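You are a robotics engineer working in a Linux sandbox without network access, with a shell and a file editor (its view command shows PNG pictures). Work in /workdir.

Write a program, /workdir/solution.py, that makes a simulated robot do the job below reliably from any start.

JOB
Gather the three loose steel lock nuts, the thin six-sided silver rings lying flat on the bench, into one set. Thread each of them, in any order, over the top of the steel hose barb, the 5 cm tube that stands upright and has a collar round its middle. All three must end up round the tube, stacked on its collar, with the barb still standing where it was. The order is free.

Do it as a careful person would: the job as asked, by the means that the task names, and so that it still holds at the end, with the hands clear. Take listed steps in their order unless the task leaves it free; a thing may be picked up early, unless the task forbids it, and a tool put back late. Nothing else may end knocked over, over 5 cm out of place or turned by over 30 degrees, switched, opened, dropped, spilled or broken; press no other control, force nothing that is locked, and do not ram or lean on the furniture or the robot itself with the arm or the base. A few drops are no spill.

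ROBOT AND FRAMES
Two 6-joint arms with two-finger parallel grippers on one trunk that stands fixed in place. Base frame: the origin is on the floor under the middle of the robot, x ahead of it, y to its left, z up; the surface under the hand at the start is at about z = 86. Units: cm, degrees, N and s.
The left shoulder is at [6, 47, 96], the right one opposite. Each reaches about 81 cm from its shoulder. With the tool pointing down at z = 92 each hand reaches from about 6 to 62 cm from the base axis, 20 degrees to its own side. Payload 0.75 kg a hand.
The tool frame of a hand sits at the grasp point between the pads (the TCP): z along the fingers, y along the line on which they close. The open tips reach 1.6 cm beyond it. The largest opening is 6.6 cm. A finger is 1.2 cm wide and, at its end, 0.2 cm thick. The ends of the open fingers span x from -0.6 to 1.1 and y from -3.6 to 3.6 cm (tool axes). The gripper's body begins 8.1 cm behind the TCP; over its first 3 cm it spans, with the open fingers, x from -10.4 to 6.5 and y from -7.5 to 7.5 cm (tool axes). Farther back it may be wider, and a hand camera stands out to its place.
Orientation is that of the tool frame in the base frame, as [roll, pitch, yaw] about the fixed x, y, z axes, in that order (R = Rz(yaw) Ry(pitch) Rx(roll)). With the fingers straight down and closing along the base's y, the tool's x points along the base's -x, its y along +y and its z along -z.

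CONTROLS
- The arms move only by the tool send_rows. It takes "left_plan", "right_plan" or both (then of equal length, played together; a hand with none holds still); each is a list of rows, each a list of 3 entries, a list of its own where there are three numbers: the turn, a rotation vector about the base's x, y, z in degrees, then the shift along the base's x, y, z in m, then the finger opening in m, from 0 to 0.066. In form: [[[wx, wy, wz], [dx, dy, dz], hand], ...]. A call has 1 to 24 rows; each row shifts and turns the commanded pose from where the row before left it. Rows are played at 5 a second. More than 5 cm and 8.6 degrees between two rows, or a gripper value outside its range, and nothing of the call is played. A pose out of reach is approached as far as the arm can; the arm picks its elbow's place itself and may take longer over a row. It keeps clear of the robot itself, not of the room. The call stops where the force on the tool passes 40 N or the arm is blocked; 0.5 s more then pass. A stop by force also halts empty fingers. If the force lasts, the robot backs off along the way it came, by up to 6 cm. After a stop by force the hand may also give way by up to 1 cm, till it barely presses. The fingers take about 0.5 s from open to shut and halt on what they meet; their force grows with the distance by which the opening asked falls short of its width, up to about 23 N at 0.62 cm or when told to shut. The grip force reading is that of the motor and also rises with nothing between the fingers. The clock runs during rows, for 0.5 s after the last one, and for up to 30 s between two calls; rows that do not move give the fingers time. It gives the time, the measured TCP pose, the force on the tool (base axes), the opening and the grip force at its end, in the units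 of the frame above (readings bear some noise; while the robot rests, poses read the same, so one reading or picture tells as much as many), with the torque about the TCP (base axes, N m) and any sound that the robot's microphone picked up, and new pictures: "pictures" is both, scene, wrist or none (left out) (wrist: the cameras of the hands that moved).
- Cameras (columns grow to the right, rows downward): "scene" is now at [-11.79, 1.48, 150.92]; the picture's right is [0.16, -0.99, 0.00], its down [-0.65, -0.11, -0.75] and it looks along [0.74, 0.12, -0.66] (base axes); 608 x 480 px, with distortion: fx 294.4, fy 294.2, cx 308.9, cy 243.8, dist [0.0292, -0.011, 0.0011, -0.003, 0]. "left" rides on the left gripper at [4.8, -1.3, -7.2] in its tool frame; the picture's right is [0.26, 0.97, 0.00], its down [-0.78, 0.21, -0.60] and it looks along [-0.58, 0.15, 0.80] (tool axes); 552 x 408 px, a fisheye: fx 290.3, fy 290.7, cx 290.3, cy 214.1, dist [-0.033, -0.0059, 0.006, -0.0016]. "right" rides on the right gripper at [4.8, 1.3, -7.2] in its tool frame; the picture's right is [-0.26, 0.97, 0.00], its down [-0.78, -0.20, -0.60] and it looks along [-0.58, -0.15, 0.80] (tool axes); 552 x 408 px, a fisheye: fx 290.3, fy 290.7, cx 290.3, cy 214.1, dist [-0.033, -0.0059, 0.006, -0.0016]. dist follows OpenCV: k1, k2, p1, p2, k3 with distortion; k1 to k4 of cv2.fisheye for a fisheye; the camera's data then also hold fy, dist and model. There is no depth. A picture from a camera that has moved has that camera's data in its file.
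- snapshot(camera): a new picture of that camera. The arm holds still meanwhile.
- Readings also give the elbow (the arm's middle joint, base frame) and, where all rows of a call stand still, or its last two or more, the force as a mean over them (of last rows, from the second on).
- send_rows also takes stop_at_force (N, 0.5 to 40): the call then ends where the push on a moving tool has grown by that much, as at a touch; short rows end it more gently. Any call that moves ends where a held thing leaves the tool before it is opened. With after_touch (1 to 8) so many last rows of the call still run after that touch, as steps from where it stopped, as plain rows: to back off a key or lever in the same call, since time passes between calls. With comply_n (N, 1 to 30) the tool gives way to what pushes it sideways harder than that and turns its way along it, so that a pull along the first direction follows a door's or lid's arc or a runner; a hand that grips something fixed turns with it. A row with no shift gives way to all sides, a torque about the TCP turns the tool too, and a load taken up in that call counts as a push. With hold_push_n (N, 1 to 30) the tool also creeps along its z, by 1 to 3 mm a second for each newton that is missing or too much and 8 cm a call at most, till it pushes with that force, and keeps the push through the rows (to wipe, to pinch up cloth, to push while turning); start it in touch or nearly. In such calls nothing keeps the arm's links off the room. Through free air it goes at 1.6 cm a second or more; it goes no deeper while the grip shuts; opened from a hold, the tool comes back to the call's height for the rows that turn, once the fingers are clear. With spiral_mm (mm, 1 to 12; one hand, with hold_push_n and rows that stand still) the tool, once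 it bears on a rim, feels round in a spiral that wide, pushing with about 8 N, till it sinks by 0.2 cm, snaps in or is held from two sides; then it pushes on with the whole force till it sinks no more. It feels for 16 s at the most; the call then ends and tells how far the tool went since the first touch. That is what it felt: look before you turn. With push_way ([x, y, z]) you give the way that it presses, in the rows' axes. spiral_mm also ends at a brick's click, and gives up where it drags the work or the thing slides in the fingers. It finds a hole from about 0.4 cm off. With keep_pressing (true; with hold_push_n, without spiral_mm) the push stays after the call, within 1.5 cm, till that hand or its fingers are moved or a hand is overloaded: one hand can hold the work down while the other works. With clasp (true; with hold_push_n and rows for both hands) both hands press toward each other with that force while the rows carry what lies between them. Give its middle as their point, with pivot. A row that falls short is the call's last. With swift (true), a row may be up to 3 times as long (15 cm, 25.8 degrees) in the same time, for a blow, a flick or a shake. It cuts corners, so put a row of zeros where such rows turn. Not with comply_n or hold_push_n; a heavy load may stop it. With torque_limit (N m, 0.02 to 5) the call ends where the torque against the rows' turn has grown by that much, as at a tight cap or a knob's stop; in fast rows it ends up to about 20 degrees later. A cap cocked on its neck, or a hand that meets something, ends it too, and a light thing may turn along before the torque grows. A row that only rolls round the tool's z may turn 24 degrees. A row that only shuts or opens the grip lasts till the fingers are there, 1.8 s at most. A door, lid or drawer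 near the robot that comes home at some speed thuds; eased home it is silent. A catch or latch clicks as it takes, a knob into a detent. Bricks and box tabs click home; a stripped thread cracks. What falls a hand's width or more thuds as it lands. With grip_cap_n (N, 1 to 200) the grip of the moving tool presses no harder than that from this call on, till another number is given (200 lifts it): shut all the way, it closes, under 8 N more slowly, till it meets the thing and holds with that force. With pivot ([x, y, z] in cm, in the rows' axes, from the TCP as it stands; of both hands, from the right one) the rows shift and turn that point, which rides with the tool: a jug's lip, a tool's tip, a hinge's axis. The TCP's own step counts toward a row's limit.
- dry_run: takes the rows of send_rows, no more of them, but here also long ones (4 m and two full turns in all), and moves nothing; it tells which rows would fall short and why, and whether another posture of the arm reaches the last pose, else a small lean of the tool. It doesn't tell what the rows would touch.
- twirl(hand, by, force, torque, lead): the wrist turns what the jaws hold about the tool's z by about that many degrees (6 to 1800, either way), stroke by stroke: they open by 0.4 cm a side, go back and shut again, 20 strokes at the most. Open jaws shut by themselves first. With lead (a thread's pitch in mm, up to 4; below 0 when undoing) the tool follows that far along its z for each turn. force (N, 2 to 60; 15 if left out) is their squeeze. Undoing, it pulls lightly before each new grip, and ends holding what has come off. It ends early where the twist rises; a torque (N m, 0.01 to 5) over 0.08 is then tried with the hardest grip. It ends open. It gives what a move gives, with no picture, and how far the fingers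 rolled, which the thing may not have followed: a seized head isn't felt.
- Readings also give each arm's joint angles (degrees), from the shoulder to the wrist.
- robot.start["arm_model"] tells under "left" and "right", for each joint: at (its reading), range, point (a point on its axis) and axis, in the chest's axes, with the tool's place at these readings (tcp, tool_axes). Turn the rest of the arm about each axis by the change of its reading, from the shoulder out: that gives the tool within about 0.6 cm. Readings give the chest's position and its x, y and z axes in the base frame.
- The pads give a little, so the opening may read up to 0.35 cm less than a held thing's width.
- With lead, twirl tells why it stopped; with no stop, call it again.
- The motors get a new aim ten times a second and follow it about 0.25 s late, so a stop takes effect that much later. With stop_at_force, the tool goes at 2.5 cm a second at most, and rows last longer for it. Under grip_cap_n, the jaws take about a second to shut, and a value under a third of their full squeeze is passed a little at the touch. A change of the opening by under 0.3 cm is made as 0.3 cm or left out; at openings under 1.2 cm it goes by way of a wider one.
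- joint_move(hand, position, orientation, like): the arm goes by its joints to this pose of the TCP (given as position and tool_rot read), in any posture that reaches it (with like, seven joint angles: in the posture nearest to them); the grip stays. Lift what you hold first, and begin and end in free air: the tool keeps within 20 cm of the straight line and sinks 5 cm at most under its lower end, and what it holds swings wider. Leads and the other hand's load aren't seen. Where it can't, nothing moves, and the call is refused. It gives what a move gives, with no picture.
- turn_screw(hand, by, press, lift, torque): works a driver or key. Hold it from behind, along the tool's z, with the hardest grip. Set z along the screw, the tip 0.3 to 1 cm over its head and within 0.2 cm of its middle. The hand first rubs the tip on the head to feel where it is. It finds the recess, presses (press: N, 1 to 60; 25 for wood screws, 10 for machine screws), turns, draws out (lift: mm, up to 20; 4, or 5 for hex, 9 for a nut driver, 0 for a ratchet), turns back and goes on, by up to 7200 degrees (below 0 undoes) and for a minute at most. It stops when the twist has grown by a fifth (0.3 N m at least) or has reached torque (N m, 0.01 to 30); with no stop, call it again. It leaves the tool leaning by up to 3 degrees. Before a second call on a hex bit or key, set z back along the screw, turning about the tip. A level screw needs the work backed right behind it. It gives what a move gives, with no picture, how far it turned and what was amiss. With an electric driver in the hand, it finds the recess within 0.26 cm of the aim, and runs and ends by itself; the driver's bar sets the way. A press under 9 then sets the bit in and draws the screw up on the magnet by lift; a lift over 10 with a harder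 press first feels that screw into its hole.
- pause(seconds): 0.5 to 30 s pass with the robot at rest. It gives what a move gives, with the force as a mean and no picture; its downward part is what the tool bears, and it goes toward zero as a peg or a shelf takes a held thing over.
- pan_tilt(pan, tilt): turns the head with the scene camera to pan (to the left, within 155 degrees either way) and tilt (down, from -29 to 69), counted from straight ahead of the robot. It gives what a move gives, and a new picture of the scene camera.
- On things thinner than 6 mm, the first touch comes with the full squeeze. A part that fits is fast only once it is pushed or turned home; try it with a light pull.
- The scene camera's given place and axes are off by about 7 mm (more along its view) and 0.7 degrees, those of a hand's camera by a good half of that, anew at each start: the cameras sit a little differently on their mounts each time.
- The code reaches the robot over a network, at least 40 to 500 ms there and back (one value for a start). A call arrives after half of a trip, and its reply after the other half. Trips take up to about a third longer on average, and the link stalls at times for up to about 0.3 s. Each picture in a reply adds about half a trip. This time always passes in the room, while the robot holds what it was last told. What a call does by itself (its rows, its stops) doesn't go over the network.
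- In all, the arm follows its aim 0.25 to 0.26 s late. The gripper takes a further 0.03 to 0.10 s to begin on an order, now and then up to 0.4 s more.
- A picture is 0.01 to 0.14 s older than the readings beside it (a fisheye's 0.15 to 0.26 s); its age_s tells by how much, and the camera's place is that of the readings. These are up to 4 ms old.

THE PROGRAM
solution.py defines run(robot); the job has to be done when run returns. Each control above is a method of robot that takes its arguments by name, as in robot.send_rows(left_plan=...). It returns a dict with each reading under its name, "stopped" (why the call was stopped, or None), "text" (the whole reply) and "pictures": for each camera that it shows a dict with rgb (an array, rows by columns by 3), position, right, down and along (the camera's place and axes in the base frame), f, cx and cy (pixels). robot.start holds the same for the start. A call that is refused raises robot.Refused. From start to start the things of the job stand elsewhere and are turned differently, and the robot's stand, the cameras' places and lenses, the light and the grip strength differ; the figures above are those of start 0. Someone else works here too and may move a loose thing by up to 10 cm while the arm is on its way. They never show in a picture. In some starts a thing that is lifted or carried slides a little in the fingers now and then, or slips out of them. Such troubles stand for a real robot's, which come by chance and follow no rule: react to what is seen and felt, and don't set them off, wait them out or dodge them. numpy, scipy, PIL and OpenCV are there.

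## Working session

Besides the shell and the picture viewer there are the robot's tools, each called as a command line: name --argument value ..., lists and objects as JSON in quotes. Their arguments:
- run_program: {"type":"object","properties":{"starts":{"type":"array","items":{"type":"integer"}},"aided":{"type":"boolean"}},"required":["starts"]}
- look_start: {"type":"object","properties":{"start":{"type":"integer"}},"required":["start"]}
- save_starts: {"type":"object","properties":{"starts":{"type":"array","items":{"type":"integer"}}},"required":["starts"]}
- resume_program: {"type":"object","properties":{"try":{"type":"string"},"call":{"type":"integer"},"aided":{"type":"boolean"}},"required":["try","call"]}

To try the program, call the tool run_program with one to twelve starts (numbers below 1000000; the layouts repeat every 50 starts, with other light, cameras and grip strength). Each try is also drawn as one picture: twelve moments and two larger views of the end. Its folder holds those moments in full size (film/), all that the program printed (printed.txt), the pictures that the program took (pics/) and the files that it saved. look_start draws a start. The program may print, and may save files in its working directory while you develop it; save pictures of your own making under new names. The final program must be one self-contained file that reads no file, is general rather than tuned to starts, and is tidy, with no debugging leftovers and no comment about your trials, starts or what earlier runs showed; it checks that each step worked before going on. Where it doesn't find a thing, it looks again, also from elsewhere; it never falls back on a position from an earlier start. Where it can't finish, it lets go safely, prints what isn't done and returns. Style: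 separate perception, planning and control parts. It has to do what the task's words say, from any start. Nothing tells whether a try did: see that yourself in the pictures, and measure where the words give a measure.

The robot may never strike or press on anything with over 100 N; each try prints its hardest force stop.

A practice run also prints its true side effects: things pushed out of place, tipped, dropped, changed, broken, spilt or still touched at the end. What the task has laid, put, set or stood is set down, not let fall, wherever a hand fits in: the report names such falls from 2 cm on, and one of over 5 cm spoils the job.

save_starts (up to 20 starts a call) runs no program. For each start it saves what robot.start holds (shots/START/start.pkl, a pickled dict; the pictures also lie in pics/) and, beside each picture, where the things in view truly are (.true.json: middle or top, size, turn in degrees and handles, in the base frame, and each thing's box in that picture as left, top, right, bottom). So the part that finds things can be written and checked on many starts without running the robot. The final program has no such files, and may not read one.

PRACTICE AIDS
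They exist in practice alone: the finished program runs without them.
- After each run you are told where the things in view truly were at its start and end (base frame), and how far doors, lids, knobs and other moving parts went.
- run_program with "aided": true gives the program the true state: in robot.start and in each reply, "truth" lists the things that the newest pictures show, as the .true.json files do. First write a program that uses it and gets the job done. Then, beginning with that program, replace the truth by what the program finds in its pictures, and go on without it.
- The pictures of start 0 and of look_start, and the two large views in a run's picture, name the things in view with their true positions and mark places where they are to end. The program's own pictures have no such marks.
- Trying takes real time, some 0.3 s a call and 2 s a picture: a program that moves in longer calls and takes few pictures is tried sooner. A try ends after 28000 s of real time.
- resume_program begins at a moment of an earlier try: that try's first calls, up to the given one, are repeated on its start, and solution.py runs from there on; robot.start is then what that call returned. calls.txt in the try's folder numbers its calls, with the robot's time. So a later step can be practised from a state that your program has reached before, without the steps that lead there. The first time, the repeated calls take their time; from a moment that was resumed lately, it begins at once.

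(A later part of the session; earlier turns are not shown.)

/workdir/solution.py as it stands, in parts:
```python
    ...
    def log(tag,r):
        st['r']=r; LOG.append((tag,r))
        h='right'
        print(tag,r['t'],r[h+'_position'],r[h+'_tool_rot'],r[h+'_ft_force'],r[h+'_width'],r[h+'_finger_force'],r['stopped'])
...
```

View /workdir/v/a.png

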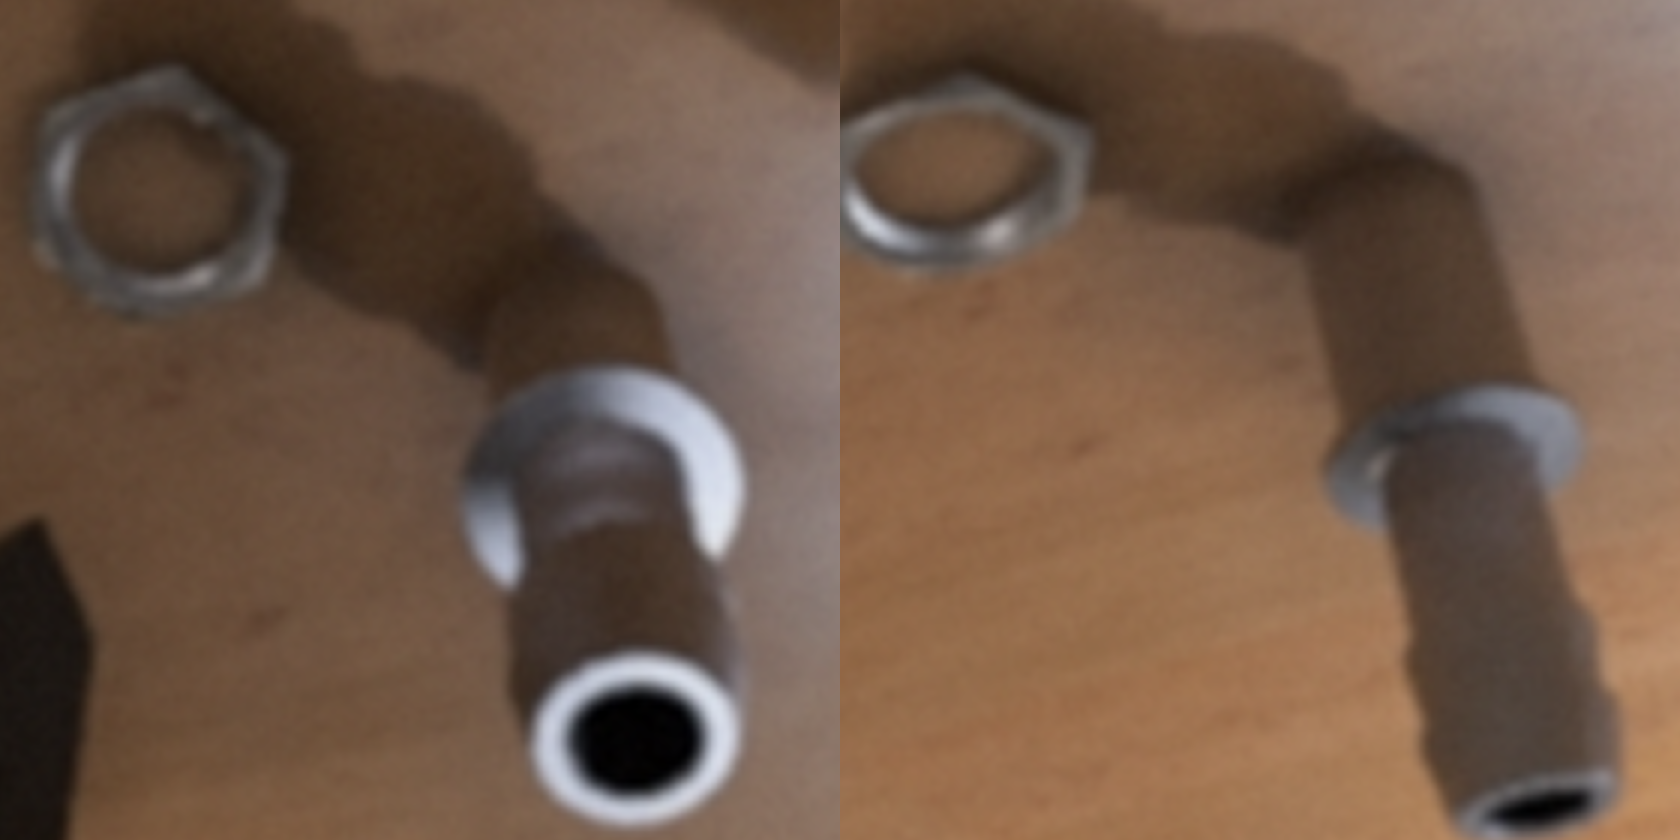

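```bash
cd /workdir; cat > kin.py <<'E'
import numpy as np
from scipy.spatial.transform import Rotation as Rot
def rot(r): return Rot.from_euler('xyz',r,degrees=True).as_matrix()
def rv(v): return Rot.from_rotvec(v).as_matrix()
def lg(R): return Rot.from_matrix(R).as_rotvec()
IDX=[0,1,3,4,5,6]
class Kin:
    def __init__(s,start,h):
        m=start['arm_model'][h]
        s.q0=np.radians(m['at'])[IDX]; s.pt=np.array(m['point'])[IDX]+[0,0,96]; s.ax=np.array(m['axis'])[IDX]
        s.ax/=np.linalg.norm(s.ax,axis=1)[:,None]
        s.p0=np.array(m['tcp'])+[0,0,96]; s.R0=Rot.from_matrix(np.array(m['tool_axes']).T).as_matrix()
    def fk(s,q,jac=False):
        R=np.eye(3);t=np.zeros(3);A=[];P=[]
        for i in range(6):
            A.append(R@s.ax[i]);P.append(R@s.pt[i]+t)
            Ri=rv(s.ax[i]*(q[i]-s.q0[i])); t=t+R@(s.pt[i]-Ri@s.pt[i]); R=R@Ri
        p=R@s.p0+t
        if not jac: return p,R@s.R0
        A=np.array(A);P=np.array(P)
        return p,R@s.R0,np.vstack([np.cross(A,p-P).T,A.T])
    def ik(s,p,R,q):
        q=np.array(q,float)
        for _ in range(30):
            p1,R1,J=s.fk(q,True); e=np.r_[p-p1,lg(R@R1.T)]
            q+=np.linalg.solve(J,e)
            if np.abs(e).max()<1e-7: break
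        return q
E
cat > an1.py <<'E'
import pickle, numpy as np
from kin import *
np.set_printoptions(precision=2,suppress=True,linewidth=200)
L=pickle.load(open('runs/003_start0/log.pkl','rb'))
s=pickle.load(open('shots/0/start.pkl','rb')); K=Kin(s,'right')
pc=np.array(s['right_position']);Rc=rot(s['right_tool_rot']); prev=s
D=rot([180,0,180]); S=rv(np.radians([0,-40,0]))@D
for i,(tag,r) in enumerate(L):
    if 'goal' in tag:
        g=np.array([float(x) for x in tag.split('[')[1].strip(']').split()])
        pc=pc+g-prev['right_position']; Rc=(S if i>=len(L)-3 else D)@rot(prev['right_tool_rot']).T@Rc
    else:
        _,a,sg=tag.split(); pc[int(a)]+=0.1*int(sg)
    prev=r
    qj=np.radians(r['right_joint angles'])[IDX]
    q=K.ik(np.array(r['right_position']),rot(r['right_tool_rot']),qj); qc=K.ik(pc,Rc,qj)
    J=K.fk(q,True)[2]; J[:3]/=100
    tau=J.T@np.r_[r['right_ft_force'],r['right_wrist_torque']]
    print(tag[-22:].ljust(22),pc-r['right_position'],np.degrees(q),np.degrees(qc-q),tau)
E
python3 an1.py
```

```text
 goal [45.6 -9.4 99.1] [ 0.1  -0.15 -0.17] [ 43.67  44.05  34.74   0.11 101.02  43.44] [-0.16  0.04  0.25 -0.08 -0.09  0.03] [ 0.24  3.32  5.65 -0.03  4.73  0.07]
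 goal [45.6 -9.4 99.1] [ 0.03 -0.17 -0.34] [ 43.45  44.21  34.45   0.11 101.16  43.52] [-0.1  -0.07  0.78 -0.16 -0.3  -0.02] [ 0.44  1.05  2.83  0.06  2.75 -0.  ]
 goal [45.6 -9.4 95.1] [ 0.11 -0.08  1.22] [43.47 43.86 46.12  0.13 91.74 43.6 ] [-0.05 -1.33  0.09 -0.26 -0.04 -0.14] [-0.24 -2.45 -6.27 -0.   -5.08  0.02]
 goal [45.6 -9.4 92.1] [ 0.14 -0.02  1.65] [43.44 42.89 51.46  0.16 86.11 43.08] [ 0.02 -1.76  0.05 -0.38 -0.    0.26] [ 0.05  1.07 -2.6   0.14 -3.26  0.06]
 goal [45.6 -9.4 90.1] [0.14 0.11 1.5 ] [43.52 42.79 54.36 -0.25 82.86 43.7 ] [ 0.02 -1.59  0.02 -0.11 -0.14  0.05] [-0.21 -1.76 -6.19  0.04 -4.89 -0.01]
 goal [45.6 -9.4 96.1] [0.08 0.05 1.37] [43.57 42.71 43.07 -0.11 94.1  43.71] [-0.03 -1.18 -0.47  0.04  0.09 -0.21] [0.47 3.88 3.32 0.04 1.16 0.  ]
 goal [45.6 -9.4 96.1] [ 0.1  -0.11  1.37] [43.54 42.73 43.28  0.32 93.88 43.32] [-0.07 -1.36 -0.13 -0.24  0.07 -0.06] [-0.01 -2.68 -6.6  -0.08 -5.52  0.04]
 goal [45.6 -9.4 96.1] [-0.03 -0.02  1.44] [43.4  42.65 43.56 -0.11 93.81 43.14] [ 0.04 -1.45 -0.1  -0.11  0.14  0.25] [ 0.06 -1.52 -4.99  0.15 -4.67  0.03]
 goal [45.6 -9.4 96.1] [-0.14  0.1   1.49] [43.39 42.53 43.74 -0.11 93.75 43.64] [ 0.17 -1.42 -0.26  0.03  0.27  0.09] [-0.5  -1.02 -4.91 -0.26 -4.9  -0.01]
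 goal [45.6 -9.4 96.1] [0.02 0.15 1.62] [43.46 42.28 44.36  0.38 93.61 43.54] [ 0.22 -1.13 -1.04 -0.32  0.53  0.02] [-0.03 -2.22 -6.69 -0.12 -5.8   0.02]
 goal [45.6 -9.4 96.1] [0.09 0.07 1.34] [43.6  42.21 43.69  0.11 93.77 43.35] [ 0.13 -0.76 -1.17 -0.4   0.65  0.12] [-0.21  3.96  3.62  0.01  1.42 -0.02]
step 0 1               [0.18 0.05 1.28] [43.6  42.3  43.41  0.11 93.96 43.36] [ 0.05 -0.59 -1.36 -0.39  0.67  0.03] [ 0.1   2.35  1.52  0.14  0.13 -0.01]
step 0 1               [ 0.22 -0.    1.07] [43.6  42.29 43.04  0.12 94.07 43.35] [-0.01 -0.31 -1.47 -0.4   0.78 -0.03] [-0.01  3.88  4.15  0.04  2.08  0.01]
step 0 1               [0.27 0.09 0.97] [43.49 42.05 43.28  0.13 93.92 43.34] [ 0.02  0.2  -2.2  -0.4   1.15 -0.1 ] [0.21 3.05 4.11 0.13 2.52 0.01]
step 0 1               [0.22 0.05 0.65] [43.43 42.2  42.41  0.07 94.29 43.28] [ 0.    0.32 -1.83 -0.34  1.   -0.11] [0.29 4.15 5.2  0.17 3.12 0.03]
step 0 1               [0.25 0.09 0.5 ] [43.35 42.15 42.2   0.07 94.4  43.2 ] [ 0.01  0.64 -2.13 -0.34  1.12 -0.1 ] [0.21 3.55 5.39 0.13 3.73 0.05]
step 0 -1              [0.12 0.08 0.38] [43.34 42.12 42.03  0.08 94.46 43.18] [ 0.1   0.4  -1.45 -0.35  0.83 -0.01] [-0.01  3.99  5.83  0.03  3.96  0.06]
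step 0 -1              [0.01 0.07 0.36] [43.34 42.18 41.88  0.08 94.55 43.18] [ 0.17  0.06 -0.8  -0.35  0.52  0.06] [0.33 1.55 2.06 0.15 1.27 0.02]
step 0 -1              [-0.09  0.07  0.36] [43.34 42.18 41.88  0.08 94.55 43.18] [ 0.25 -0.2  -0.31 -0.36  0.3   0.14] [-0.37  0.23  0.11 -0.1  -0.09 -0.02]
step 0 -1              [-0.09  0.07  0.52] [43.41 42.22 42.12  0.07 94.56 43.26] [ 0.24 -0.51 -0.07 -0.35  0.07  0.13] [-0.49 -2.73 -4.76 -0.12 -3.51 -0.03]
step 0 -1              [-0.07  0.08  0.89] [43.47 42.2  42.85  0.13 94.2  43.22] [ 0.26 -0.75 -0.33 -0.41  0.22  0.24] [ 0.08 -2.71 -5.32  0.06 -4.11 -0.03]
step 0 -1              [-0.04  0.12  1.22] [43.56 42.11 43.65  0.04 93.84 43.31] [ 0.24 -0.92 -0.66 -0.33  0.36  0.23] [ 0.16 -2.71 -6.01  0.1  -4.83 -0.04]
step 0 -1              [-0.02  0.12  1.45] [43.63 42.18 43.95  0.11 93.82 43.38] [ 0.25 -1.24 -0.5  -0.39  0.18  0.23] [-0.68 -2.13 -6.48 -0.19 -5.68 -0.01]
step 0 -1              [-0.08  0.09  1.51] [43.7  42.05 44.3   0.04 93.53 43.55] [ 0.25 -1.37 -0.4  -0.32  0.28  0.14] [-0.14 -2.47 -6.43  0.05 -5.39 -0.01]
step 1 1               [0.   0.12 1.56] [43.79 42.1  44.32  0.11 93.54 43.64] [ 0.24 -1.17 -0.85 -0.4   0.46  0.12] [-0.3  -1.29 -4.87 -0.04 -4.44 -0.05]
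step 1 1               [0.05 0.11 1.43] [43.93 42.01 44.23  0.04 93.5  43.78] [ 0.17 -0.83 -1.21 -0.33  0.7   0.06] [-0.09  4.11  3.7  -0.    1.39 -0.04]
step 1 1               [0.05 0.19 1.38] [43.95 42.07 44.03  0.04 93.64 43.8 ] [ 0.23 -0.65 -1.46 -0.33  0.75  0.12] [ 0.15  3.64  3.24  0.06  1.18 -0.03]
step 1 1               [0.07 0.16 1.17] [44.06 42.04 43.68  0.04 93.74 43.91] [ 0.19 -0.37 -1.56 -0.34  0.86  0.08] [-0.6   3.92  4.39 -0.21  2.29 -0.06]
step 1 1               [0.09 0.22 1.05] [44.1  41.95 43.62  0.05 93.75 43.95] [ 0.22 -0.02 -1.97 -0.35  1.06  0.11] [-0.21  4.11  4.48  0.    2.27 -0.02]
step 1 -1              [0.07 0.09 0.93] [44.08 42.02 43.26  0.12 93.97 43.94] [ 0.17 -0.35 -1.14 -0.42  0.63  0.05] [-0.27  1.92  1.46 -0.02  0.36  0.02]
step 1 -1              [0.1  0.03 1.  ] [44.1  42.09 43.27  0.04 94.1  43.95] [ 0.07 -0.66 -0.7  -0.34  0.3  -0.04] [ 0.05 -2.58 -5.55  0.08 -4.43  0.  ]
step 1 -1              [ 0.13 -0.04  1.11] [44.08 41.99 43.65  0.11 93.89 43.93] [ 0.02 -0.82 -0.63 -0.41  0.31 -0.09] [ 0.45 -2.9  -6.09  0.21 -4.8   0.  ]
step 1 -1              [ 0.16 -0.11  1.25] [44.08 41.98 43.94  0.11 93.75 43.93] [-0.05 -1.05 -0.47 -0.4   0.24 -0.17] [-0.06 -2.37 -6.09  0.06 -5.08  0.02]
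step 1 -1              [ 0.2  -0.07  1.59] [44.03 41.9  44.75  0.03 93.38 43.98] [-0.08 -1.21 -0.84 -0.32  0.42 -0.29] [ 0.79 -2.92 -7.11  0.34 -5.83  0.03]
step 1 -1              [ 0.15 -0.02  1.71] [43.85 41.73 45.28  0.1  93.09 43.71] [ 0.02 -1.28 -0.95 -0.39  0.52 -0.09] [ 0.28 -2.19 -6.82  0.13 -5.87  0.02]
step 1 -1              [ 0.19 -0.07  1.69] [43.87 41.44 45.77  0.03 92.82 43.82] [-0.08 -1.22 -1.01 -0.32  0.6  -0.28] [ 0.64 -2.32 -6.96  0.28 -5.93  0.04]
step 1 -1              [ 0.14 -0.07  1.71] [43.76 41.33 46.01  0.03 92.69 43.61] [-0.04 -1.34 -0.84 -0.31  0.54 -0.15] [-0.06 -2.36 -6.99  0.   -5.94  0.01]
step 2 1               [ 0.16 -0.05  1.8 ] [43.76 41.23 46.16  0.03 92.64 43.61] [-0.04 -1.22 -1.23 -0.31  0.81 -0.15] [ 0.58  3.2   1.87  0.27 -0.07  0.02]
step 2 1               [ 0.14 -0.06  1.72] [43.75 41.33 45.63  0.03 93.06 43.6 ] [-0.03 -1.29 -0.95 -0.31  0.6  -0.14] [0.22 3.69 2.64 0.11 0.45 0.04]
step 2 1               [ 0.12 -0.04  1.65] [43.72 41.37 45.24  0.03 93.41 43.57] [-0.   -1.29 -0.81 -0.31  0.47 -0.11] [ 0.06  4.06  3.11  0.01  0.75 -0.01]
step 2 1               [ 0.14 -0.04  1.54] [43.71 41.28 45.    0.11 93.68 43.66] [ 0.01 -1.17 -0.82 -0.39  0.42 -0.21] [-0.23  3.45  2.98 -0.03  0.98  0.03]
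step 2 1               [ 0.14 -0.02  1.52] [43.72 41.18 44.96  0.04 93.75 43.67] [-0.   -1.03 -1.03 -0.32  0.57 -0.21] [0.44 3.71 3.34 0.21 1.22 0.04]
step 2 -1              [ 0.13 -0.02  1.37] [43.71 41.21 44.8   0.04 93.88 43.66] [ 0.01 -1.11 -0.61 -0.32  0.23 -0.2 ] [0.09 3.45 2.74 0.06 0.73 0.04]
step 2 -1              [ 0.14 -0.04  1.25] [43.73 41.24 44.71  0.04 93.94 43.68] [-0.02 -1.17 -0.27 -0.32 -0.05 -0.23] [ 0.41  1.44 -0.67  0.17 -1.51 -0.  ]
step 2 -1              [ 0.13 -0.04  1.13] [43.73 41.1  44.92  0.04 93.72 43.68] [-0.01 -1.06 -0.24 -0.32 -0.05 -0.22] [ 0.12 -0.16 -2.74  0.04 -2.7   0.03]
step 2 -1              [ 0.07 -0.11  1.05] [43.73 41.08 45.01  0.05 93.38 43.68] [-0.01 -1.06 -0.08 -0.33  0.07 -0.22] [ 0.3  -2.56 -5.72  0.15 -4.48  0.03]
step 2 -1              [ 0.06 -0.06  1.23] [43.69 41.09 45.52  0.04 92.99 43.54] [ 0.03 -1.11 -0.35 -0.33  0.24 -0.08] [ 0.25 -3.01 -6.31  0.12 -4.85  0.03]
step 2 -1              [ 0.06 -0.05  1.14] [43.68 41.06 45.58  0.04 92.95 43.63] [ 0.04 -1.11 -0.17 -0.32  0.07 -0.17] [ 0.62 -2.17 -5.65  0.26 -4.59  0.04]
step 2 -1              [ 0.04 -0.07  1.19] [43.68 41.13 45.75  0.04 92.72 43.63] [ 0.04 -1.2  -0.1  -0.32  0.09 -0.17] [-0.03 -2.68 -6.1  -0.   -4.78  0.01]
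step 2 -1              [ 0.03 -0.08  1.11] [43.68 41.01 46.01  0.05 92.44 43.63] [ 0.04 -1.11 -0.12 -0.33  0.15 -0.16] [ 0.03 -2.84 -5.94  0.04 -4.5   0.04]
 goal [39.5  1.6 96. ] [-1.66  3.46 -0.13] [ 52.15  54.66  18.45  -0.38 105.32  51.58] [   3.38 -697.51 1396.11   -0.19 -698.      3.38] [-0.47  1.83  3.09 -0.06  3.58 -0.07]
 goal [39.5  1.6 91.2] [-2.05  4.68 -2.  ] [ 54.57  60.67  14.77  -0.41 104.16  54.52] [   11.14 -2856.9   5707.92  1766.78 -1403.73  3596.67] [-0.02  0.2   1.12  0.02  1.81 -0.03]
 goal [39.5  1.6 89.2] [-2.21  4.71 -2.56] [55.23 62.54 17.51  0.16 99.45 55.31] [    4.06 -1076.42  2158.72     0.32 -1080.81     4.13] [-0.28 -2.89 -1.65 -0.2  -0.28 -0.03]
 goal [39.5  1.6 98. ] [-2.11  4.98  5.11] [ 55.29  62.22  17.03   0.21 100.88  55.28] [-3595.83 -3253.92  7940.81 -2159.83 -3245.5   2884.18] [-0.16  0.82  1.93 -0.06  2.58 -0.07]
 goal [44.6 -9.4 95.1] [-1.9   4.86  6.5 ] [ 55.71  25.13  87.09 -41.5   52.15  76.29] [  5.22   3.04 -17.77   4.09  15.01  -4.77] [ 1.45  0.66 -3.21 -0.29 -2.6   0.02]
 goal [44.6 -9.4 91.1] [-1.9   4.97  4.98] [ 55.69  25.08  90.52 -46.14  48.2   83.2 ] [  5.16   3.46 -16.25   6.1   13.85  -6.34] [ 0.98 -2.29 -3.45 -0.62 -1.13  0.05]
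 goal [44.6 -9.4 99.1] [-1.65  5.06  6.94] [ 55.68  22.63  84.24 -39.19  56.38  72.11] [  5.03   5.08 -21.54   3.33  16.25  -4.91] [ 0.36  4.07  2.68  0.75 -0.11 -0.07]
```

```bash
cd /workdir; cat kin.py > solution.py; cat >> solution.py <<'E'
import pickle
LOG=[]
def run(robot):
    h='right'; K=Kin(robot.start,h); S={}
    def log(tag,r):
        S['r']=r; LOG.append((tag,S['qc'].copy(),r)); 
    def goq(qs,tag,w=0.066,**kw):
        rows=[]; p,R=K.fk(S['qc'])
        for q in qs:
            p1,R1=K.fk(q); rows.append([list(np.degrees(lg(R1@R.T))),list((p1-p)/100),w]); p,R=p1,R1
        S['qc']=np.array(qs[-1]); log(tag,robot.send_rows(right_plan=rows,**kw))
    p=np.array([36.,-8,95]); D=rot([180,0,180])
    S['qc']=K.ik(p,D,K.q0)
    log('jm',robot.joint_move(hand=h,position=list(p),orientation=[180,0,180]))
    print(S['r']['text'])
    print(robot.dry_run(right_plan=[[[0,0,0],[0,0,0],0.066],[[0,0,0],[0.4,0,0],0.066]])['text'])
    for t in [1,3,10]: log('pause',robot.pause(seconds=t))
    for k in range(3): goq([S['qc']]*2,'still')
    for j in range(6):
        st=np.zeros(6); st[j]=np.radians(0.25 if j<3 else 0.5)
        k=0
        for s in [1]*10+[-1]*20+[1]*10:
            k+=1
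            goq([S['qc']+s*st],f'j{j} {s}',**({'pictures':'wrist'} if k%5==0 else {}))
        goq([S['qc']]*2,'still')
    pickle.dump(LOG,open('log.pkl','wb'))
E
```

```text
(no output)
```

run_program --starts '[8]' --aided true

```text
start 8: the program ran to its end; ended at 244 s after 254 calls; force stops 0; side effects: none; picture: runs/004_start8/film.png
truly, at the start (base frame, cm): steel lock nut middle [39.0, 12.0, 86.2], turned -24.0 degrees; steel hose barb middle [31.7, -8.0, 88.6], turned 158.0 degrees; steel lock nut middle [30.6, -20.1, 86.2], turned 100.0 degrees; steel lock nut middle [30.1, 13.5, 86.2], turned 97.0 degrees; parts scale tare button middle [53.9, 26.0, 87.9], slid to -0.0 (shut 0.0, open 0.2); bronze bush middle [58.3, -4.0, 86.5], turned -90.0 degrees; blue plastic cradle middle [59.4, -6.6, 86.4], turned -113.0 degrees; threaded brass nipple middle [62.1, -7.7, 86.9], turned 178.0 degrees; white flanged bearing middle [60.9, -2.1, 86.4], turned -90.0 degrees; white plastic roller middle [62.4, -4.7, 86.5], turned -68.0 degrees; brass nozzle middle [59.8, -29.1, 87.1], turned 164.0 degrees; green tray for passed parts middle [57.5, -32.5, 87.1], turned -90.0 degrees; brass fork contact middle [62.5, 1.8, 86.6], turned -166.0 degrees; brass nozzle middle [59.8, -32.4, 87.1], turned -42.0 degrees; brass nozzle middle [65.6, -8.4, 86.7], turned -171.0 degrees; nickel pipe union middle [63.8, -0.4, 86.7], turned 173.0 degrees
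truly, at the end (base frame, cm): steel lock nut middle [39.0, 12.0, 86.2], turned -24.0 degrees; steel hose barb middle [31.7, -8.0, 88.6], turned 158.0 degrees; steel lock nut middle [30.6, -20.1, 86.2], turned 100.0 degrees; steel lock nut middle [30.1, 13.5, 86.2], turned 97.0 degrees; bronze bush middle [58.3, -4.0, 86.5], turned -90.0 degrees; blue plastic cradle middle [59.4, -6.6, 86.4], turned -113.0 degrees; white flanged bearing middle [60.9, -2.1, 86.4], turned -90.0 degrees; threaded brass nipple middle [62.1, -7.7, 86.9], turned 178.0 degrees; white plastic roller middle [62.4, -4.7, 86.5], turned -68.0 degrees; parts scale tare button middle [53.9, 26.0, 87.9], slid to -0.0 (shut 0.0, open 0.2); brass fork contact middle [62.5, 1.8, 86.6], turned -166.0 degrees; nickel pipe union middle [63.8, -0.4, 86.7], turned 173.0 degrees; threaded nickel sleeve middle [65.3, -4.8, 86.7], turned -174.0 degrees; brass nozzle middle [65.6, -8.4, 86.7], turned -171.0 degrees; green tray for passed parts middle [57.5, -32.5, 87.1], turned -90.0 degrees; slotted brass collet middle [69.5, -8.6, 86.6], turned -93.0 degrees
truly, parts that move: parts scale tare button slides from 0 (shut) to 2 (open) mm: -0 at the start, -0 to -0 on the way, -0 at the end
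t: 1.1
left_position: [32.88, 13.2, 101.91]
left_tool_rot: [179.5, -0.4, 179.9]
left_ft_force: [4.4, -6.0, 3.4]
left_wrist_torque: [0.26, 0.18, -0.02]
left_width: 6.6
left_finger_force: 0.2
left_joint angles: [51.5, 14.9, 0.0, 78.1, 0.0, 87.7, 51.4]
left_elbow: [14.41, 36.49, 123.5]
right_position: [35.75, -8.47, 94.44]
right_tool_rot: [-179.1, -0.8, -179.9]
right_ft_force: [-11.2, -16.7, -3.1]
right_wrist_torque: [-0.2, 0.24, 0.02]
right_width: 6.6
right_finger_force: 0.0
right_joint angles: [52.3, 28.5, 0.0, 71.3, 0.1, 81.5, 52.1]
right_elbow: [18.0, -31.49, 119.51]
chest position: [0.01, 0.0, 95.99]
chest axes: [[1.0, 0.0, 0.0], [0.0, 1.0, 0.0], [0.0, 0.0, 1.0]]
head pan, tilt: [-8.2, 58.0]
right hand would fall short: row 2 (row 2: the arm is stretched; short by 27.6 cm and 0.0 degrees; no clear posture reaches the last pose from here)
```

```bash
cd /workdir; python3 -c "import matplotlib; print(matplotlib.__version__)"; pip list 2>/dev/null | head -40; cat > an2.py <<'E'
import pickle, numpy as np, sys
from kin import *
np.set_printoptions(precision=2,suppress=True,linewidth=200)
L=pickle.load(open('runs/004_start8/log.pkl','rb'))
s=pickle.load(open('shots/8/start.pkl','rb')); K=Kin(s,'right')
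def qof(r,h='right'):
    q=np.radians(r[h+'_joint angles'])[IDX]; qj=q.copy()
    for _ in range(3):
        p,R,J=K.fk(q,True)
        e=np.r_[(r[h+'_position']-p)/0.008,lg(rot(r[h+'_tool_rot'])@R.T)/np.radians(0.03),(qj-q)/np.radians(0.03)]
        A=np.vstack([J[:3]/0.008,J[3:]/np.radians(0.03),np.eye(6)/np.radians(0.03)])
        q=q+np.linalg.lstsq(A,e,rcond=None)[0]
    return q
if __name__=='__main__':
  q0=L[0][1]
  for i,(tag,qc,r) in enumerate(L[:int(sys.argv[2])]):
    if i<int(sys.argv[1]): continue
    q=qof(r)
    print(tag.ljust(7),np.degrees(q-q0),np.degrees(qc-q),r['right_ft_force'])
E
python3 an2.py 0 130
```

```text
jm      [-0.13 -0.01  1.1   0.07  0.14 -0.26] [ 0.13  0.01 -1.1  -0.07 -0.14  0.26] [-11.2, -16.7, -3.1]
pause   [-0.13  0.18  0.93  0.07 -0.02 -0.26] [ 0.13 -0.18 -0.93 -0.07  0.02  0.26] [-11.1, -15.3, -2.5]
pause   [-0.11  0.26  0.73  0.1  -0.01 -0.25] [ 0.11 -0.26 -0.73 -0.1   0.01  0.25] [-9.1, -11.6, -0.9]
pause   [-0.04  0.47  0.45  0.05 -0.04 -0.27] [ 0.04 -0.47 -0.45 -0.05  0.04  0.27] [-3.9, -6.9, 0.2]
still   [-0.04  0.47  0.45  0.05 -0.04 -0.27] [ 0.04 -0.47 -0.45 -0.05  0.04  0.27] [-3.7, -6.2, -0.2]
still   [-0.04  0.49  0.43  0.06 -0.07 -0.26] [ 0.04 -0.49 -0.43 -0.06  0.07  0.26] [-3.8, -5.2, -0.4]
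still   [-0.04  0.5   0.43  0.06 -0.08 -0.26] [ 0.04 -0.5  -0.43 -0.06  0.08  0.26] [-3.5, -5.5, 1.2]
j0 1    [ 0.16  0.5   0.45  0.06 -0.08  0.03] [ 0.09 -0.5  -0.45 -0.06  0.08 -0.03] [-5.8, -8.8, -1.7]
j0 1    [ 0.37  0.49  0.44 -0.02  0.08  0.15] [ 0.13 -0.49 -0.44  0.02 -0.08 -0.15] [-12.3, -16.5, -4.3]
j0 1    [ 0.54  0.51  0.43 -0.04 -0.05  0.04] [ 0.21 -0.51 -0.43  0.04  0.05 -0.04] [1.1, 0.4, 2.9]
j0 1    [ 0.8   0.51  0.43 -0.02 -0.05  0.06] [ 0.2  -0.51 -0.43  0.02  0.05 -0.06] [-3.5, -5.5, 0.2]
j0 1    [ 1.07  0.54  0.39 -0.01 -0.16  0.1 ] [ 0.18 -0.54 -0.39  0.01  0.16 -0.1 ] [1.8, 3.4, 4.1]
j0 1    [ 1.28  0.52  0.45 -0.04 -0.11  0.11] [ 0.22 -0.52 -0.45  0.04  0.11 -0.11] [1.0, -0.5, 2.1]
j0 1    [ 1.59  0.51  0.44 -0.02  0.07  0.11] [ 0.16 -0.51 -0.44  0.02 -0.07 -0.11] [-8.8, -13.2, -3.7]
j0 1    [ 1.78  0.56  0.39 -0.01  0.06  0.05] [ 0.22 -0.56 -0.39  0.01 -0.06 -0.05] [-5.7, -8.7, -0.7]
j0 1    [ 2.06  0.52  0.38 -0.06  0.06  0.05] [ 0.19 -0.52 -0.38  0.06 -0.06 -0.05] [-3.3, -6.2, 0.7]
j0 1    [ 2.3   0.56  0.41 -0.06 -0.02  0.12] [ 0.2  -0.56 -0.41  0.06  0.02 -0.12] [-1.4, -1.8, 2.1]
j0 -1   [ 2.31  0.57  0.41 -0.06 -0.03 -0.08] [-0.06 -0.57 -0.41  0.06  0.03  0.08] [-2.3, -4.1, 0.8]
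j0 -1   [ 2.16  0.57  0.4  -0.08 -0.21  0.  ] [-0.16 -0.57 -0.4   0.08  0.21 -0.  ] [4.3, 5.3, 4.9]
j0 -1   [ 1.96  0.56  0.44 -0.08 -0.2  -0.  ] [-0.21 -0.56 -0.44  0.08  0.2   0.  ] [1.5, 2.2, 3.0]
j0 -1   [ 1.69  0.59  0.43 -0.06 -0.22 -0.14] [-0.19 -0.59 -0.43  0.06  0.22  0.14] [1.6, 3.4, 3.2]
j0 -1   [ 1.47  0.61  0.47 -0.12 -0.11 -0.09] [-0.22 -0.61 -0.47  0.12  0.11  0.09] [-4.5, -4.8, -2.2]
j0 -1   [ 1.19  0.63  0.44 -0.15 -0.09 -0.08] [-0.19 -0.63 -0.44  0.15  0.09  0.08] [-0.7, 0.2, 1.7]
j0 -1   [ 1.01  0.62  0.45 -0.14 -0.09 -0.07] [-0.26 -0.62 -0.45  0.14  0.09  0.07] [1.9, 3.2, 2.5]
j0 -1   [ 0.71  0.65  0.44 -0.14 -0.08 -0.07] [-0.21 -0.65 -0.44  0.14  0.08  0.07] [-2.2, -1.5, 1.7]
j0 -1   [ 0.41  0.64  0.44 -0.14 -0.07 -0.07] [-0.16 -0.64 -0.44  0.14  0.07  0.07] [-1.4, -1.2, 1.2]
j0 -1   [ 0.25  0.66  0.45 -0.15 -0.09 -0.05] [-0.25 -0.66 -0.45  0.15  0.09  0.05] [1.8, 2.5, 3.0]
j0 -1   [-0.05  0.69  0.43 -0.12 -0.11 -0.05] [-0.2  -0.69 -0.43  0.12  0.11  0.05] [-2.1, -2.6, 1.1]
j0 -1   [-0.4   0.7   0.42 -0.05 -0.09 -0.09] [-0.1  -0.7  -0.42  0.05  0.09  0.09] [-2.5, -0.8, 1.1]
j0 -1   [-0.6   0.69  0.44 -0.05 -0.09 -0.09] [-0.15 -0.69 -0.44  0.05  0.09  0.09] [1.6, 2.8, 2.9]
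j0 -1   [-0.89  0.69  0.44 -0.02 -0.11 -0.08] [-0.11 -0.69 -0.44  0.02  0.11  0.08] [-1.9, -1.0, 1.4]
j0 -1   [-1.18  0.68  0.43 -0.04 -0.11 -0.08] [-0.07 -0.68 -0.43  0.04  0.11  0.08] [-1.9, -1.7, 0.8]
j0 -1   [-1.35  0.73  0.43 -0.02 -0.14 -0.06] [-0.15 -0.73 -0.43  0.02  0.14  0.06] [1.3, 2.8, 3.2]
j0 -1   [-1.65  0.76  0.4   0.06 -0.11 -0.07] [-0.1  -0.76 -0.4  -0.06  0.11  0.07] [-2.9, -2.6, 1.0]
j0 -1   [-1.93  0.75  0.42  0.07 -0.11 -0.16] [-0.07 -0.75 -0.42 -0.07  0.11  0.16] [-2.6, -2.6, 0.4]
j0 -1   [-2.12  0.75  0.45  0.06 -0.1  -0.1 ] [-0.13 -0.75 -0.45 -0.06  0.1   0.1 ] [0.7, 1.6, 2.0]
j0 -1   [-2.42  0.77  0.41  0.07 -0.12 -0.15] [-0.08 -0.77 -0.41 -0.07  0.12  0.15] [-2.5, -2.6, 0.1]
j0 1    [-2.42  0.77  0.41  0.07 -0.12 -0.15] [ 0.17 -0.77 -0.41 -0.07  0.12  0.15] [-6.9, -9.4, -3.0]
j0 1    [-2.15  0.76  0.4   0.07 -0.11  0.13] [ 0.15 -0.76 -0.4  -0.07  0.11 -0.13] [-6.1, -7.9, -1.3]
j0 1    [-1.98  0.77  0.4   0.15 -0.16  0.01] [ 0.23 -0.77 -0.4  -0.15  0.16 -0.01] [-0.3, -1.3, 0.8]
j0 1    [-1.77  0.78  0.41  0.11 -0.13  0.02] [ 0.27 -0.78 -0.41 -0.11  0.13 -0.02] [1.6, 2.2, 1.8]
j0 1    [-1.52  0.76  0.42  0.19 -0.12  0.04] [ 0.27 -0.76 -0.42 -0.19  0.12 -0.04] [2.2, 1.3, 2.1]
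j0 1    [-1.29  0.78  0.39  0.19 -0.14  0.  ] [ 0.29 -0.78 -0.39 -0.19  0.14 -0.  ] [-0.6, -2.0, 0.2]
j0 1    [-1.06  0.79  0.41  0.18 -0.14  0.02] [ 0.31 -0.79 -0.41 -0.18  0.14 -0.02] [-0.3, -2.3, 0.6]
j0 1    [-0.77  0.77  0.42  0.19 -0.13  0.01] [ 0.27 -0.77 -0.42 -0.19  0.13 -0.01] [-6.1, -8.4, -2.6]
j0 1    [-0.55  0.78  0.42  0.18 -0.13  0.02] [ 0.3  -0.78 -0.42 -0.18  0.13 -0.02] [-1.4, -1.2, -0.5]
j0 1    [-0.32  0.78  0.4   0.19 -0.14  0.03] [ 0.32 -0.78 -0.4  -0.19  0.14 -0.03] [-0.9, -2.5, -0.3]
still   [-0.29  0.78  0.41  0.19 -0.14 -0.  ] [ 0.29 -0.78 -0.41 -0.19  0.14  0.  ] [-1.0, -2.9, -0.1]
j1 1    [-0.27  0.78  0.39  0.15  0.07 -0.09] [ 0.27 -0.53 -0.39 -0.15 -0.07  0.09] [-9.8, -12.3, -3.6]
j1 1    [-0.13  0.78  0.39  0.16  0.07 -0.07] [ 0.13 -0.28 -0.39 -0.16 -0.07  0.07] [-4.0, -6.1, 1.6]
j1 1    [-0.1   0.81  0.38  0.04  0.06 -0.1 ] [ 0.1  -0.06 -0.38 -0.04 -0.06  0.1 ] [-3.3, -5.7, 3.0]
j1 1    [-0.12  1.36  0.38  0.08  0.13 -0.06] [ 0.12 -0.36 -0.38 -0.08 -0.13  0.06] [-12.5, -16.0, -3.0]
j1 1    [-0.1   1.57  0.3   0.07  0.17 -0.05] [ 0.1  -0.32 -0.3  -0.07 -0.17  0.05] [-5.0, -5.7, 2.5]
j1 1    [-0.1   1.64  0.33  0.07 -0.28 -0.1 ] [ 0.1  -0.14 -0.33 -0.07  0.28  0.1 ] [-4.0, -4.8, 1.7]
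j1 1    [-0.11  1.92  0.35  0.11 -0.13 -0.06] [ 0.11 -0.17 -0.35 -0.11  0.13  0.06] [2.6, 2.8, 5.4]
j1 1    [-0.1   2.25  0.37  0.07  0.06 -0.06] [ 0.1  -0.25 -0.37 -0.07 -0.06  0.06] [-9.5, -12.8, -1.8]
j1 1    [-0.09  2.33  0.34  0.08 -0.   -0.06] [ 0.09 -0.08 -0.34 -0.08  0.    0.06] [-1.8, -3.0, 5.3]
j1 1    [-0.09  2.84  0.35  0.08  0.11 -0.06] [ 0.09 -0.34 -0.35 -0.08 -0.11  0.06] [-9.6, -12.8, -2.2]
j1 -1   [-0.09  2.87  0.32  0.07  0.06 -0.06] [ 0.09 -0.62 -0.32 -0.07 -0.06  0.06] [0.9, 0.4, 2.6]
j1 -1   [-0.09  2.88  0.32  0.07  0.05 -0.06] [ 0.09 -0.88 -0.32 -0.07 -0.05  0.06] [-5.3, -6.3, -1.3]
j1 -1   [-0.09  2.86  0.21  0.06 -0.13 -0.05] [ 0.09 -1.11 -0.21 -0.06  0.13  0.05] [8.0, 9.4, 2.8]
j1 -1   [-0.07  2.83  0.28  0.06 -0.21 -0.05] [ 0.07 -1.33 -0.28 -0.06  0.21  0.05] [0.5, -0.2, -1.8]
j1 -1   [-0.07  2.86  0.22  0.06  0.16 -0.05] [ 0.07 -1.61 -0.22 -0.06 -0.16  0.05] [-2.3, -5.4, -4.2]
j1 -1   [-0.07  2.83  0.21  0.04  0.36 -0.05] [ 0.07 -1.83 -0.21 -0.04 -0.36  0.05] [-7.0, -9.8, -5.1]
j1 -1   [-0.06  2.81  0.19 -0.09  0.35 -0.03] [ 0.06 -2.06 -0.19  0.09 -0.35  0.03] [3.1, 4.2, -1.8]
j1 -1   [-0.05  2.77  0.19 -0.12  0.14  0.03] [ 0.05 -2.27 -0.19  0.12 -0.14 -0.03] [9.2, 10.0, -1.0]
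j1 -1   [-0.04  2.76  0.17 -0.12  0.15  0.03] [ 0.04 -2.51 -0.17  0.12 -0.15 -0.03] [6.1, 7.1, -4.0]
j1 -1   [-0.04  2.76  0.12 -0.12  0.2   0.03] [ 0.04 -2.76 -0.12  0.12 -0.2  -0.03] [8.7, 11.3, -3.5]
j1 -1   [-0.05  2.4   0.18  0.   -0.04  0.02] [ 0.05 -2.65 -0.18 -0.    0.04 -0.02] [13.0, 18.0, -0.6]
j1 -1   [-0.03  2.35  0.18 -0.03 -0.03  0.04] [ 0.03 -2.85 -0.18  0.03  0.03 -0.04] [10.2, 13.2, -3.2]
j1 -1   [-0.06  1.97  0.24  0.11 -0.    0.01] [ 0.06 -2.72 -0.24 -0.11  0.   -0.01] [11.7, 15.8, -1.5]
j1 -1   [-0.06  1.86  0.21  0.14  0.01  0.01] [ 0.06 -2.86 -0.21 -0.14 -0.01 -0.01] [9.0, 11.8, -3.0]
j1 -1   [-0.07  1.41  0.21  0.26 -0.03  0.  ] [ 0.07 -2.66 -0.21 -0.26  0.03 -0.  ] [13.4, 18.9, 0.8]
j1 -1   [-0.06  1.37  0.22  0.23  0.09  0.01] [ 0.06 -2.87 -0.22 -0.23 -0.09 -0.01] [4.8, 6.1, -7.0]
j1 -1   [-0.05  0.87  0.2   0.05 -0.14  0.03] [ 0.05 -2.62 -0.2  -0.05  0.14 -0.03] [14.2, 19.9, 2.1]
j1 -1   [-0.05  0.69  0.31  0.05 -0.23  0.03] [ 0.05 -2.69 -0.31 -0.05  0.23 -0.03] [11.7, 14.1, -2.7]
j1 -1   [-0.05  0.5   0.32  0.08 -0.13  0.03] [ 0.05 -2.75 -0.32 -0.08  0.13 -0.03] [8.8, 11.4, -3.3]
j1 -1   [-0.07  0.41  0.23  0.17  0.27  0.02] [ 0.07 -2.91 -0.23 -0.17 -0.27 -0.02] [9.4, 10.6, -3.9]
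j1 1    [-0.05  0.14  0.27  0.15  0.06  0.03] [ 0.05 -2.39 -0.27 -0.15 -0.06 -0.03] [7.9, 12.5, -0.6]
j1 1    [-0.05  0.15  0.26 -0.03 -0.05  0.04] [ 0.05 -2.15 -0.26  0.03  0.05 -0.04] [5.2, 5.9, -2.3]
j1 1    [-0.06  0.11  0.3   0.05 -0.14  0.03] [ 0.06 -1.86 -0.3  -0.05  0.14 -0.03] [9.7, 11.5, 2.0]
j1 1    [-0.05  0.1   0.29  0.05 -0.14  0.03] [ 0.05 -1.6  -0.29 -0.05  0.14 -0.03] [-2.4, -2.4, -3.7]
j1 1    [-0.05  0.09  0.31  0.08 -0.22  0.03] [ 0.05 -1.34 -0.31 -0.08  0.22 -0.03] [8.6, 11.6, 4.4]
j1 1    [-0.04  0.12  0.31  0.06 -0.03  0.04] [ 0.04 -1.12 -0.31 -0.06  0.03 -0.04] [-5.1, -6.2, -2.6]
j1 1    [-0.05  0.1   0.33  0.09 -0.11  0.03] [ 0.05 -0.85 -0.33 -0.09  0.11 -0.03] [3.9, 6.2, 4.1]
j1 1    [-0.04  0.1   0.38  0.03 -0.03  0.04] [ 0.04 -0.6  -0.38 -0.03  0.03 -0.04] [-8.5, -10.2, -3.1]
j1 1    [-0.04  0.12  0.34  0.01 -0.03  0.04] [ 0.04 -0.37 -0.34 -0.01  0.03 -0.04] [1.6, 1.3, 3.9]
j1 1    [-0.05  0.11  0.4   0.   -0.25  0.04] [ 0.05 -0.11 -0.4  -0.    0.25 -0.04] [-1.4, -2.8, 4.0]
still   [-0.02  0.44  0.31  0.02  0.18  0.05] [ 0.02 -0.44 -0.31 -0.02 -0.18 -0.05] [-11.4, -15.5, -3.1]
j2 1    [-0.01  0.45  0.3  -0.02  0.09  0.06] [ 0.01 -0.45 -0.05  0.02 -0.09 -0.06] [4.4, 3.9, 5.5]
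j2 1    [-0.03  0.5   0.63  0.01 -0.21  0.04] [ 0.03 -0.5  -0.13 -0.01  0.21 -0.04] [4.8, 6.1, 4.7]
j2 1    [-0.04  0.47  0.77 -0.    0.04  0.04] [ 0.04 -0.47 -0.02  0.   -0.04 -0.04] [-3.5, -3.6, 1.2]
j2 1    [-0.03  0.49  0.79 -0.03  0.06  0.05] [ 0.03 -0.49  0.21  0.03 -0.06 -0.05] [3.9, 4.0, 5.1]
j2 1    [-0.03  0.49  1.15 -0.01 -0.    0.04] [ 0.03 -0.49  0.1   0.01  0.   -0.04] [-0.4, -0.4, 2.7]
j2 1    [-0.03  0.5   1.64 -0.03 -0.13  0.04] [ 0.03 -0.5  -0.14  0.03  0.13 -0.04] [4.0, 5.0, 6.6]
j2 1    [-0.03  0.52  2.31  0.   -0.43  0.04] [ 0.03 -0.52 -0.56 -0.    0.43 -0.04] [4.7, 4.6, 4.3]
j2 1    [-0.02  0.51  2.32  0.06 -0.31  0.13] [ 0.02 -0.51 -0.32 -0.06  0.31 -0.13] [-1.4, -1.3, 1.4]
j2 1    [-0.04  0.51  2.72  0.16 -0.33  0.11] [ 0.04 -0.51 -0.47 -0.16  0.33 -0.11] [4.4, 5.8, 5.3]
j2 1    [-0.01  0.54  3.01  0.06 -0.5   0.13] [ 0.01 -0.54 -0.51 -0.06  0.5  -0.13] [5.1, 5.7, 5.2]
j2 -1   [-0.04  0.52  3.01  0.07 -0.19  0.11] [ 0.04 -0.52 -0.76 -0.07  0.19 -0.11] [-8.2, -13.2, -2.3]
j2 -1   [-0.03  0.56  2.49  0.06  0.16  0.12] [ 0.03 -0.56 -0.49 -0.06 -0.16 -0.12] [-10.6, -13.9, -2.3]
j2 -1   [-0.03  0.58  2.13  0.05  0.31  0.12] [ 0.03 -0.58 -0.38 -0.05 -0.31 -0.12] [-13.3, -16.0, -3.3]
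j2 -1   [-0.04  0.58  2.11  0.07 -0.01  0.12] [ 0.04 -0.58 -0.61 -0.07  0.01 -0.12] [-3.3, -2.4, 0.6]
j2 -1   [-0.04  0.59  2.08  0.06 -0.14  0.12] [ 0.04 -0.59 -0.83 -0.06  0.14 -0.12] [-9.9, -11.9, -3.2]
j2 -1   [-0.04  0.63  1.5   0.05  0.26  0.13] [ 0.04 -0.63 -0.5  -0.05 -0.26 -0.13] [-12.8, -16.0, -4.4]
j2 -1   [-0.02  0.6   1.51  0.06 -0.16  0.14] [ 0.02 -0.6  -0.76 -0.06  0.16 -0.14] [-1.2, -1.8, 0.3]
j2 -1   [-0.02  0.6   1.3   0.04 -0.14  0.1 ] [ 0.02 -0.6  -0.8  -0.04  0.14 -0.1 ] [-12.4, -16.3, -4.8]
j2 -1   [-0.02  0.64  0.72  0.06  0.2   0.09] [ 0.02 -0.64 -0.47 -0.06 -0.2  -0.09] [-12.4, -17.6, -3.9]
j2 -1   [-0.01  0.64  0.68  0.03 -0.15  0.1 ] [ 0.01 -0.64 -0.68 -0.03  0.15 -0.1 ] [-1.6, -3.0, 0.1]
j2 -1   [ 0.    0.65  0.64  0.04 -0.17  0.11] [-0.   -0.65 -0.89 -0.04  0.17 -0.11] [-10.5, -13.0, -4.8]
j2 -1   [-0.01  0.68  0.14  0.06  0.1   0.1 ] [ 0.01 -0.68 -0.64 -0.06 -0.1  -0.1 ] [-12.0, -16.3, -5.6]
j2 -1   [-0.03  0.64 -0.01  0.06 -0.1   0.09] [ 0.03 -0.64 -0.74 -0.06  0.1  -0.09] [-0.9, -0.9, 0.4]
j2 -1   [-0.01  0.65 -0.08  0.03 -0.09  0.11] [ 0.01 -0.65 -0.92 -0.03  0.09 -0.11] [-10.3, -13.6, -5.6]
j2 -1   [-0.02  0.67 -0.18  0.06 -0.04  0.1 ] [ 0.02 -0.67 -1.07 -0.06  0.04 -0.1 ] [-7.3, -9.8, -3.2]
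j2 -1   [-0.    0.68 -0.7   0.03 -0.01  0.11] [ 0.   -0.68 -0.8  -0.03  0.01 -0.11] [-11.5, -14.8, -5.4]
j2 -1   [-0.01  0.68 -0.9   0.04 -0.14  0.11] [ 0.01 -0.68 -0.85 -0.04  0.14 -0.11] [-1.2, -0.8, -0.3]
j2 -1   [-0.    0.69 -1.    0.04 -0.11  0.11] [ 0.   -0.69 -1.   -0.04  0.11 -0.11] [-10.9, -14.4, -5.1]
j2 -1   [-0.01  0.7  -1.23  0.06 -0.06  0.1 ] [ 0.01 -0.7  -1.02 -0.06  0.06 -0.1 ] [-10.4, -13.2, -4.7]
j2 -1   [-0.    0.69 -1.61  0.04 -0.06  0.11] [ 0.   -0.69 -0.89 -0.04  0.06 -0.11] [-8.3, -11.1, -3.8]
j2 1    [-0.    0.7  -1.66  0.03 -0.2   0.11] [ 0.   -0.7  -0.59 -0.03  0.2  -0.11] [2.8, 2.1, 2.0]
j2 1    [-0.02  0.72 -1.45  0.06 -0.33  0.09] [ 0.02 -0.72 -0.55 -0.06  0.33 -0.09] [7.0, 9.8, 5.4]
j2 1    [-0.    0.72 -1.39 -0.04 -0.25  0.11] [ 0.   -0.72 -0.36  0.04  0.25 -0.11] [-0.4, -1.8, 0.1]
j2 1    [ 0.01  0.71 -1.35 -0.04 -0.24  0.12] [-0.01 -0.71 -0.15  0.04  0.24 -0.12] [5.6, 7.1, 4.7]
j2 1    [-0.01  0.76 -1.19  0.18 -0.2   0.1 ] [ 0.01 -0.76 -0.06 -0.18  0.2  -0.1 ] [5.0, 7.1, 4.3]
j2 1    [-0.02  0.76 -0.78  0.17 -0.21  0.09] [ 0.02 -0.76 -0.22 -0.17  0.21 -0.09] [6.0, 8.4, 4.4]
j2 1    [ 0.    0.76 -0.58  0.06 -0.23  0.11] [-0.   -0.76 -0.17 -0.06  0.23 -0.11] [5.0, 8.2, 3.6]
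j2 1    [-0.    0.74 -0.47 -0.02 -0.23  0.11] [ 0.   -0.74 -0.03  0.02  0.23 -0.11] [3.0, 3.2, 2.7]
j2 1    [-0.    0.74 -0.3   0.17 -0.2   0.1 ] [ 0.   -0.74  0.05 -0.17  0.2  -0.1 ] [4.7, 7.9, 2.9]
j2 1    [-0.01  0.78 -0.11 -0.04 -0.06  0.16] [ 0.01 -0.78  0.11  0.04  0.06 -0.16] [1.3, 1.0, 1.9]
still   [ 0.01  0.79 -0.08 -0.11 -0.04  0.17] [-0.01 -0.79  0.08  0.11  0.04 -0.17] [1.1, 0.5, 1.9]Traceback (most recent call last):
  File "<string>", line 1, in <module>
    import matplotlib; print(matplotlib.__version__)
    ^^^^^^^^^^^^^^^^^
ModuleNotFoundError: No module named 'matplotlib'
```

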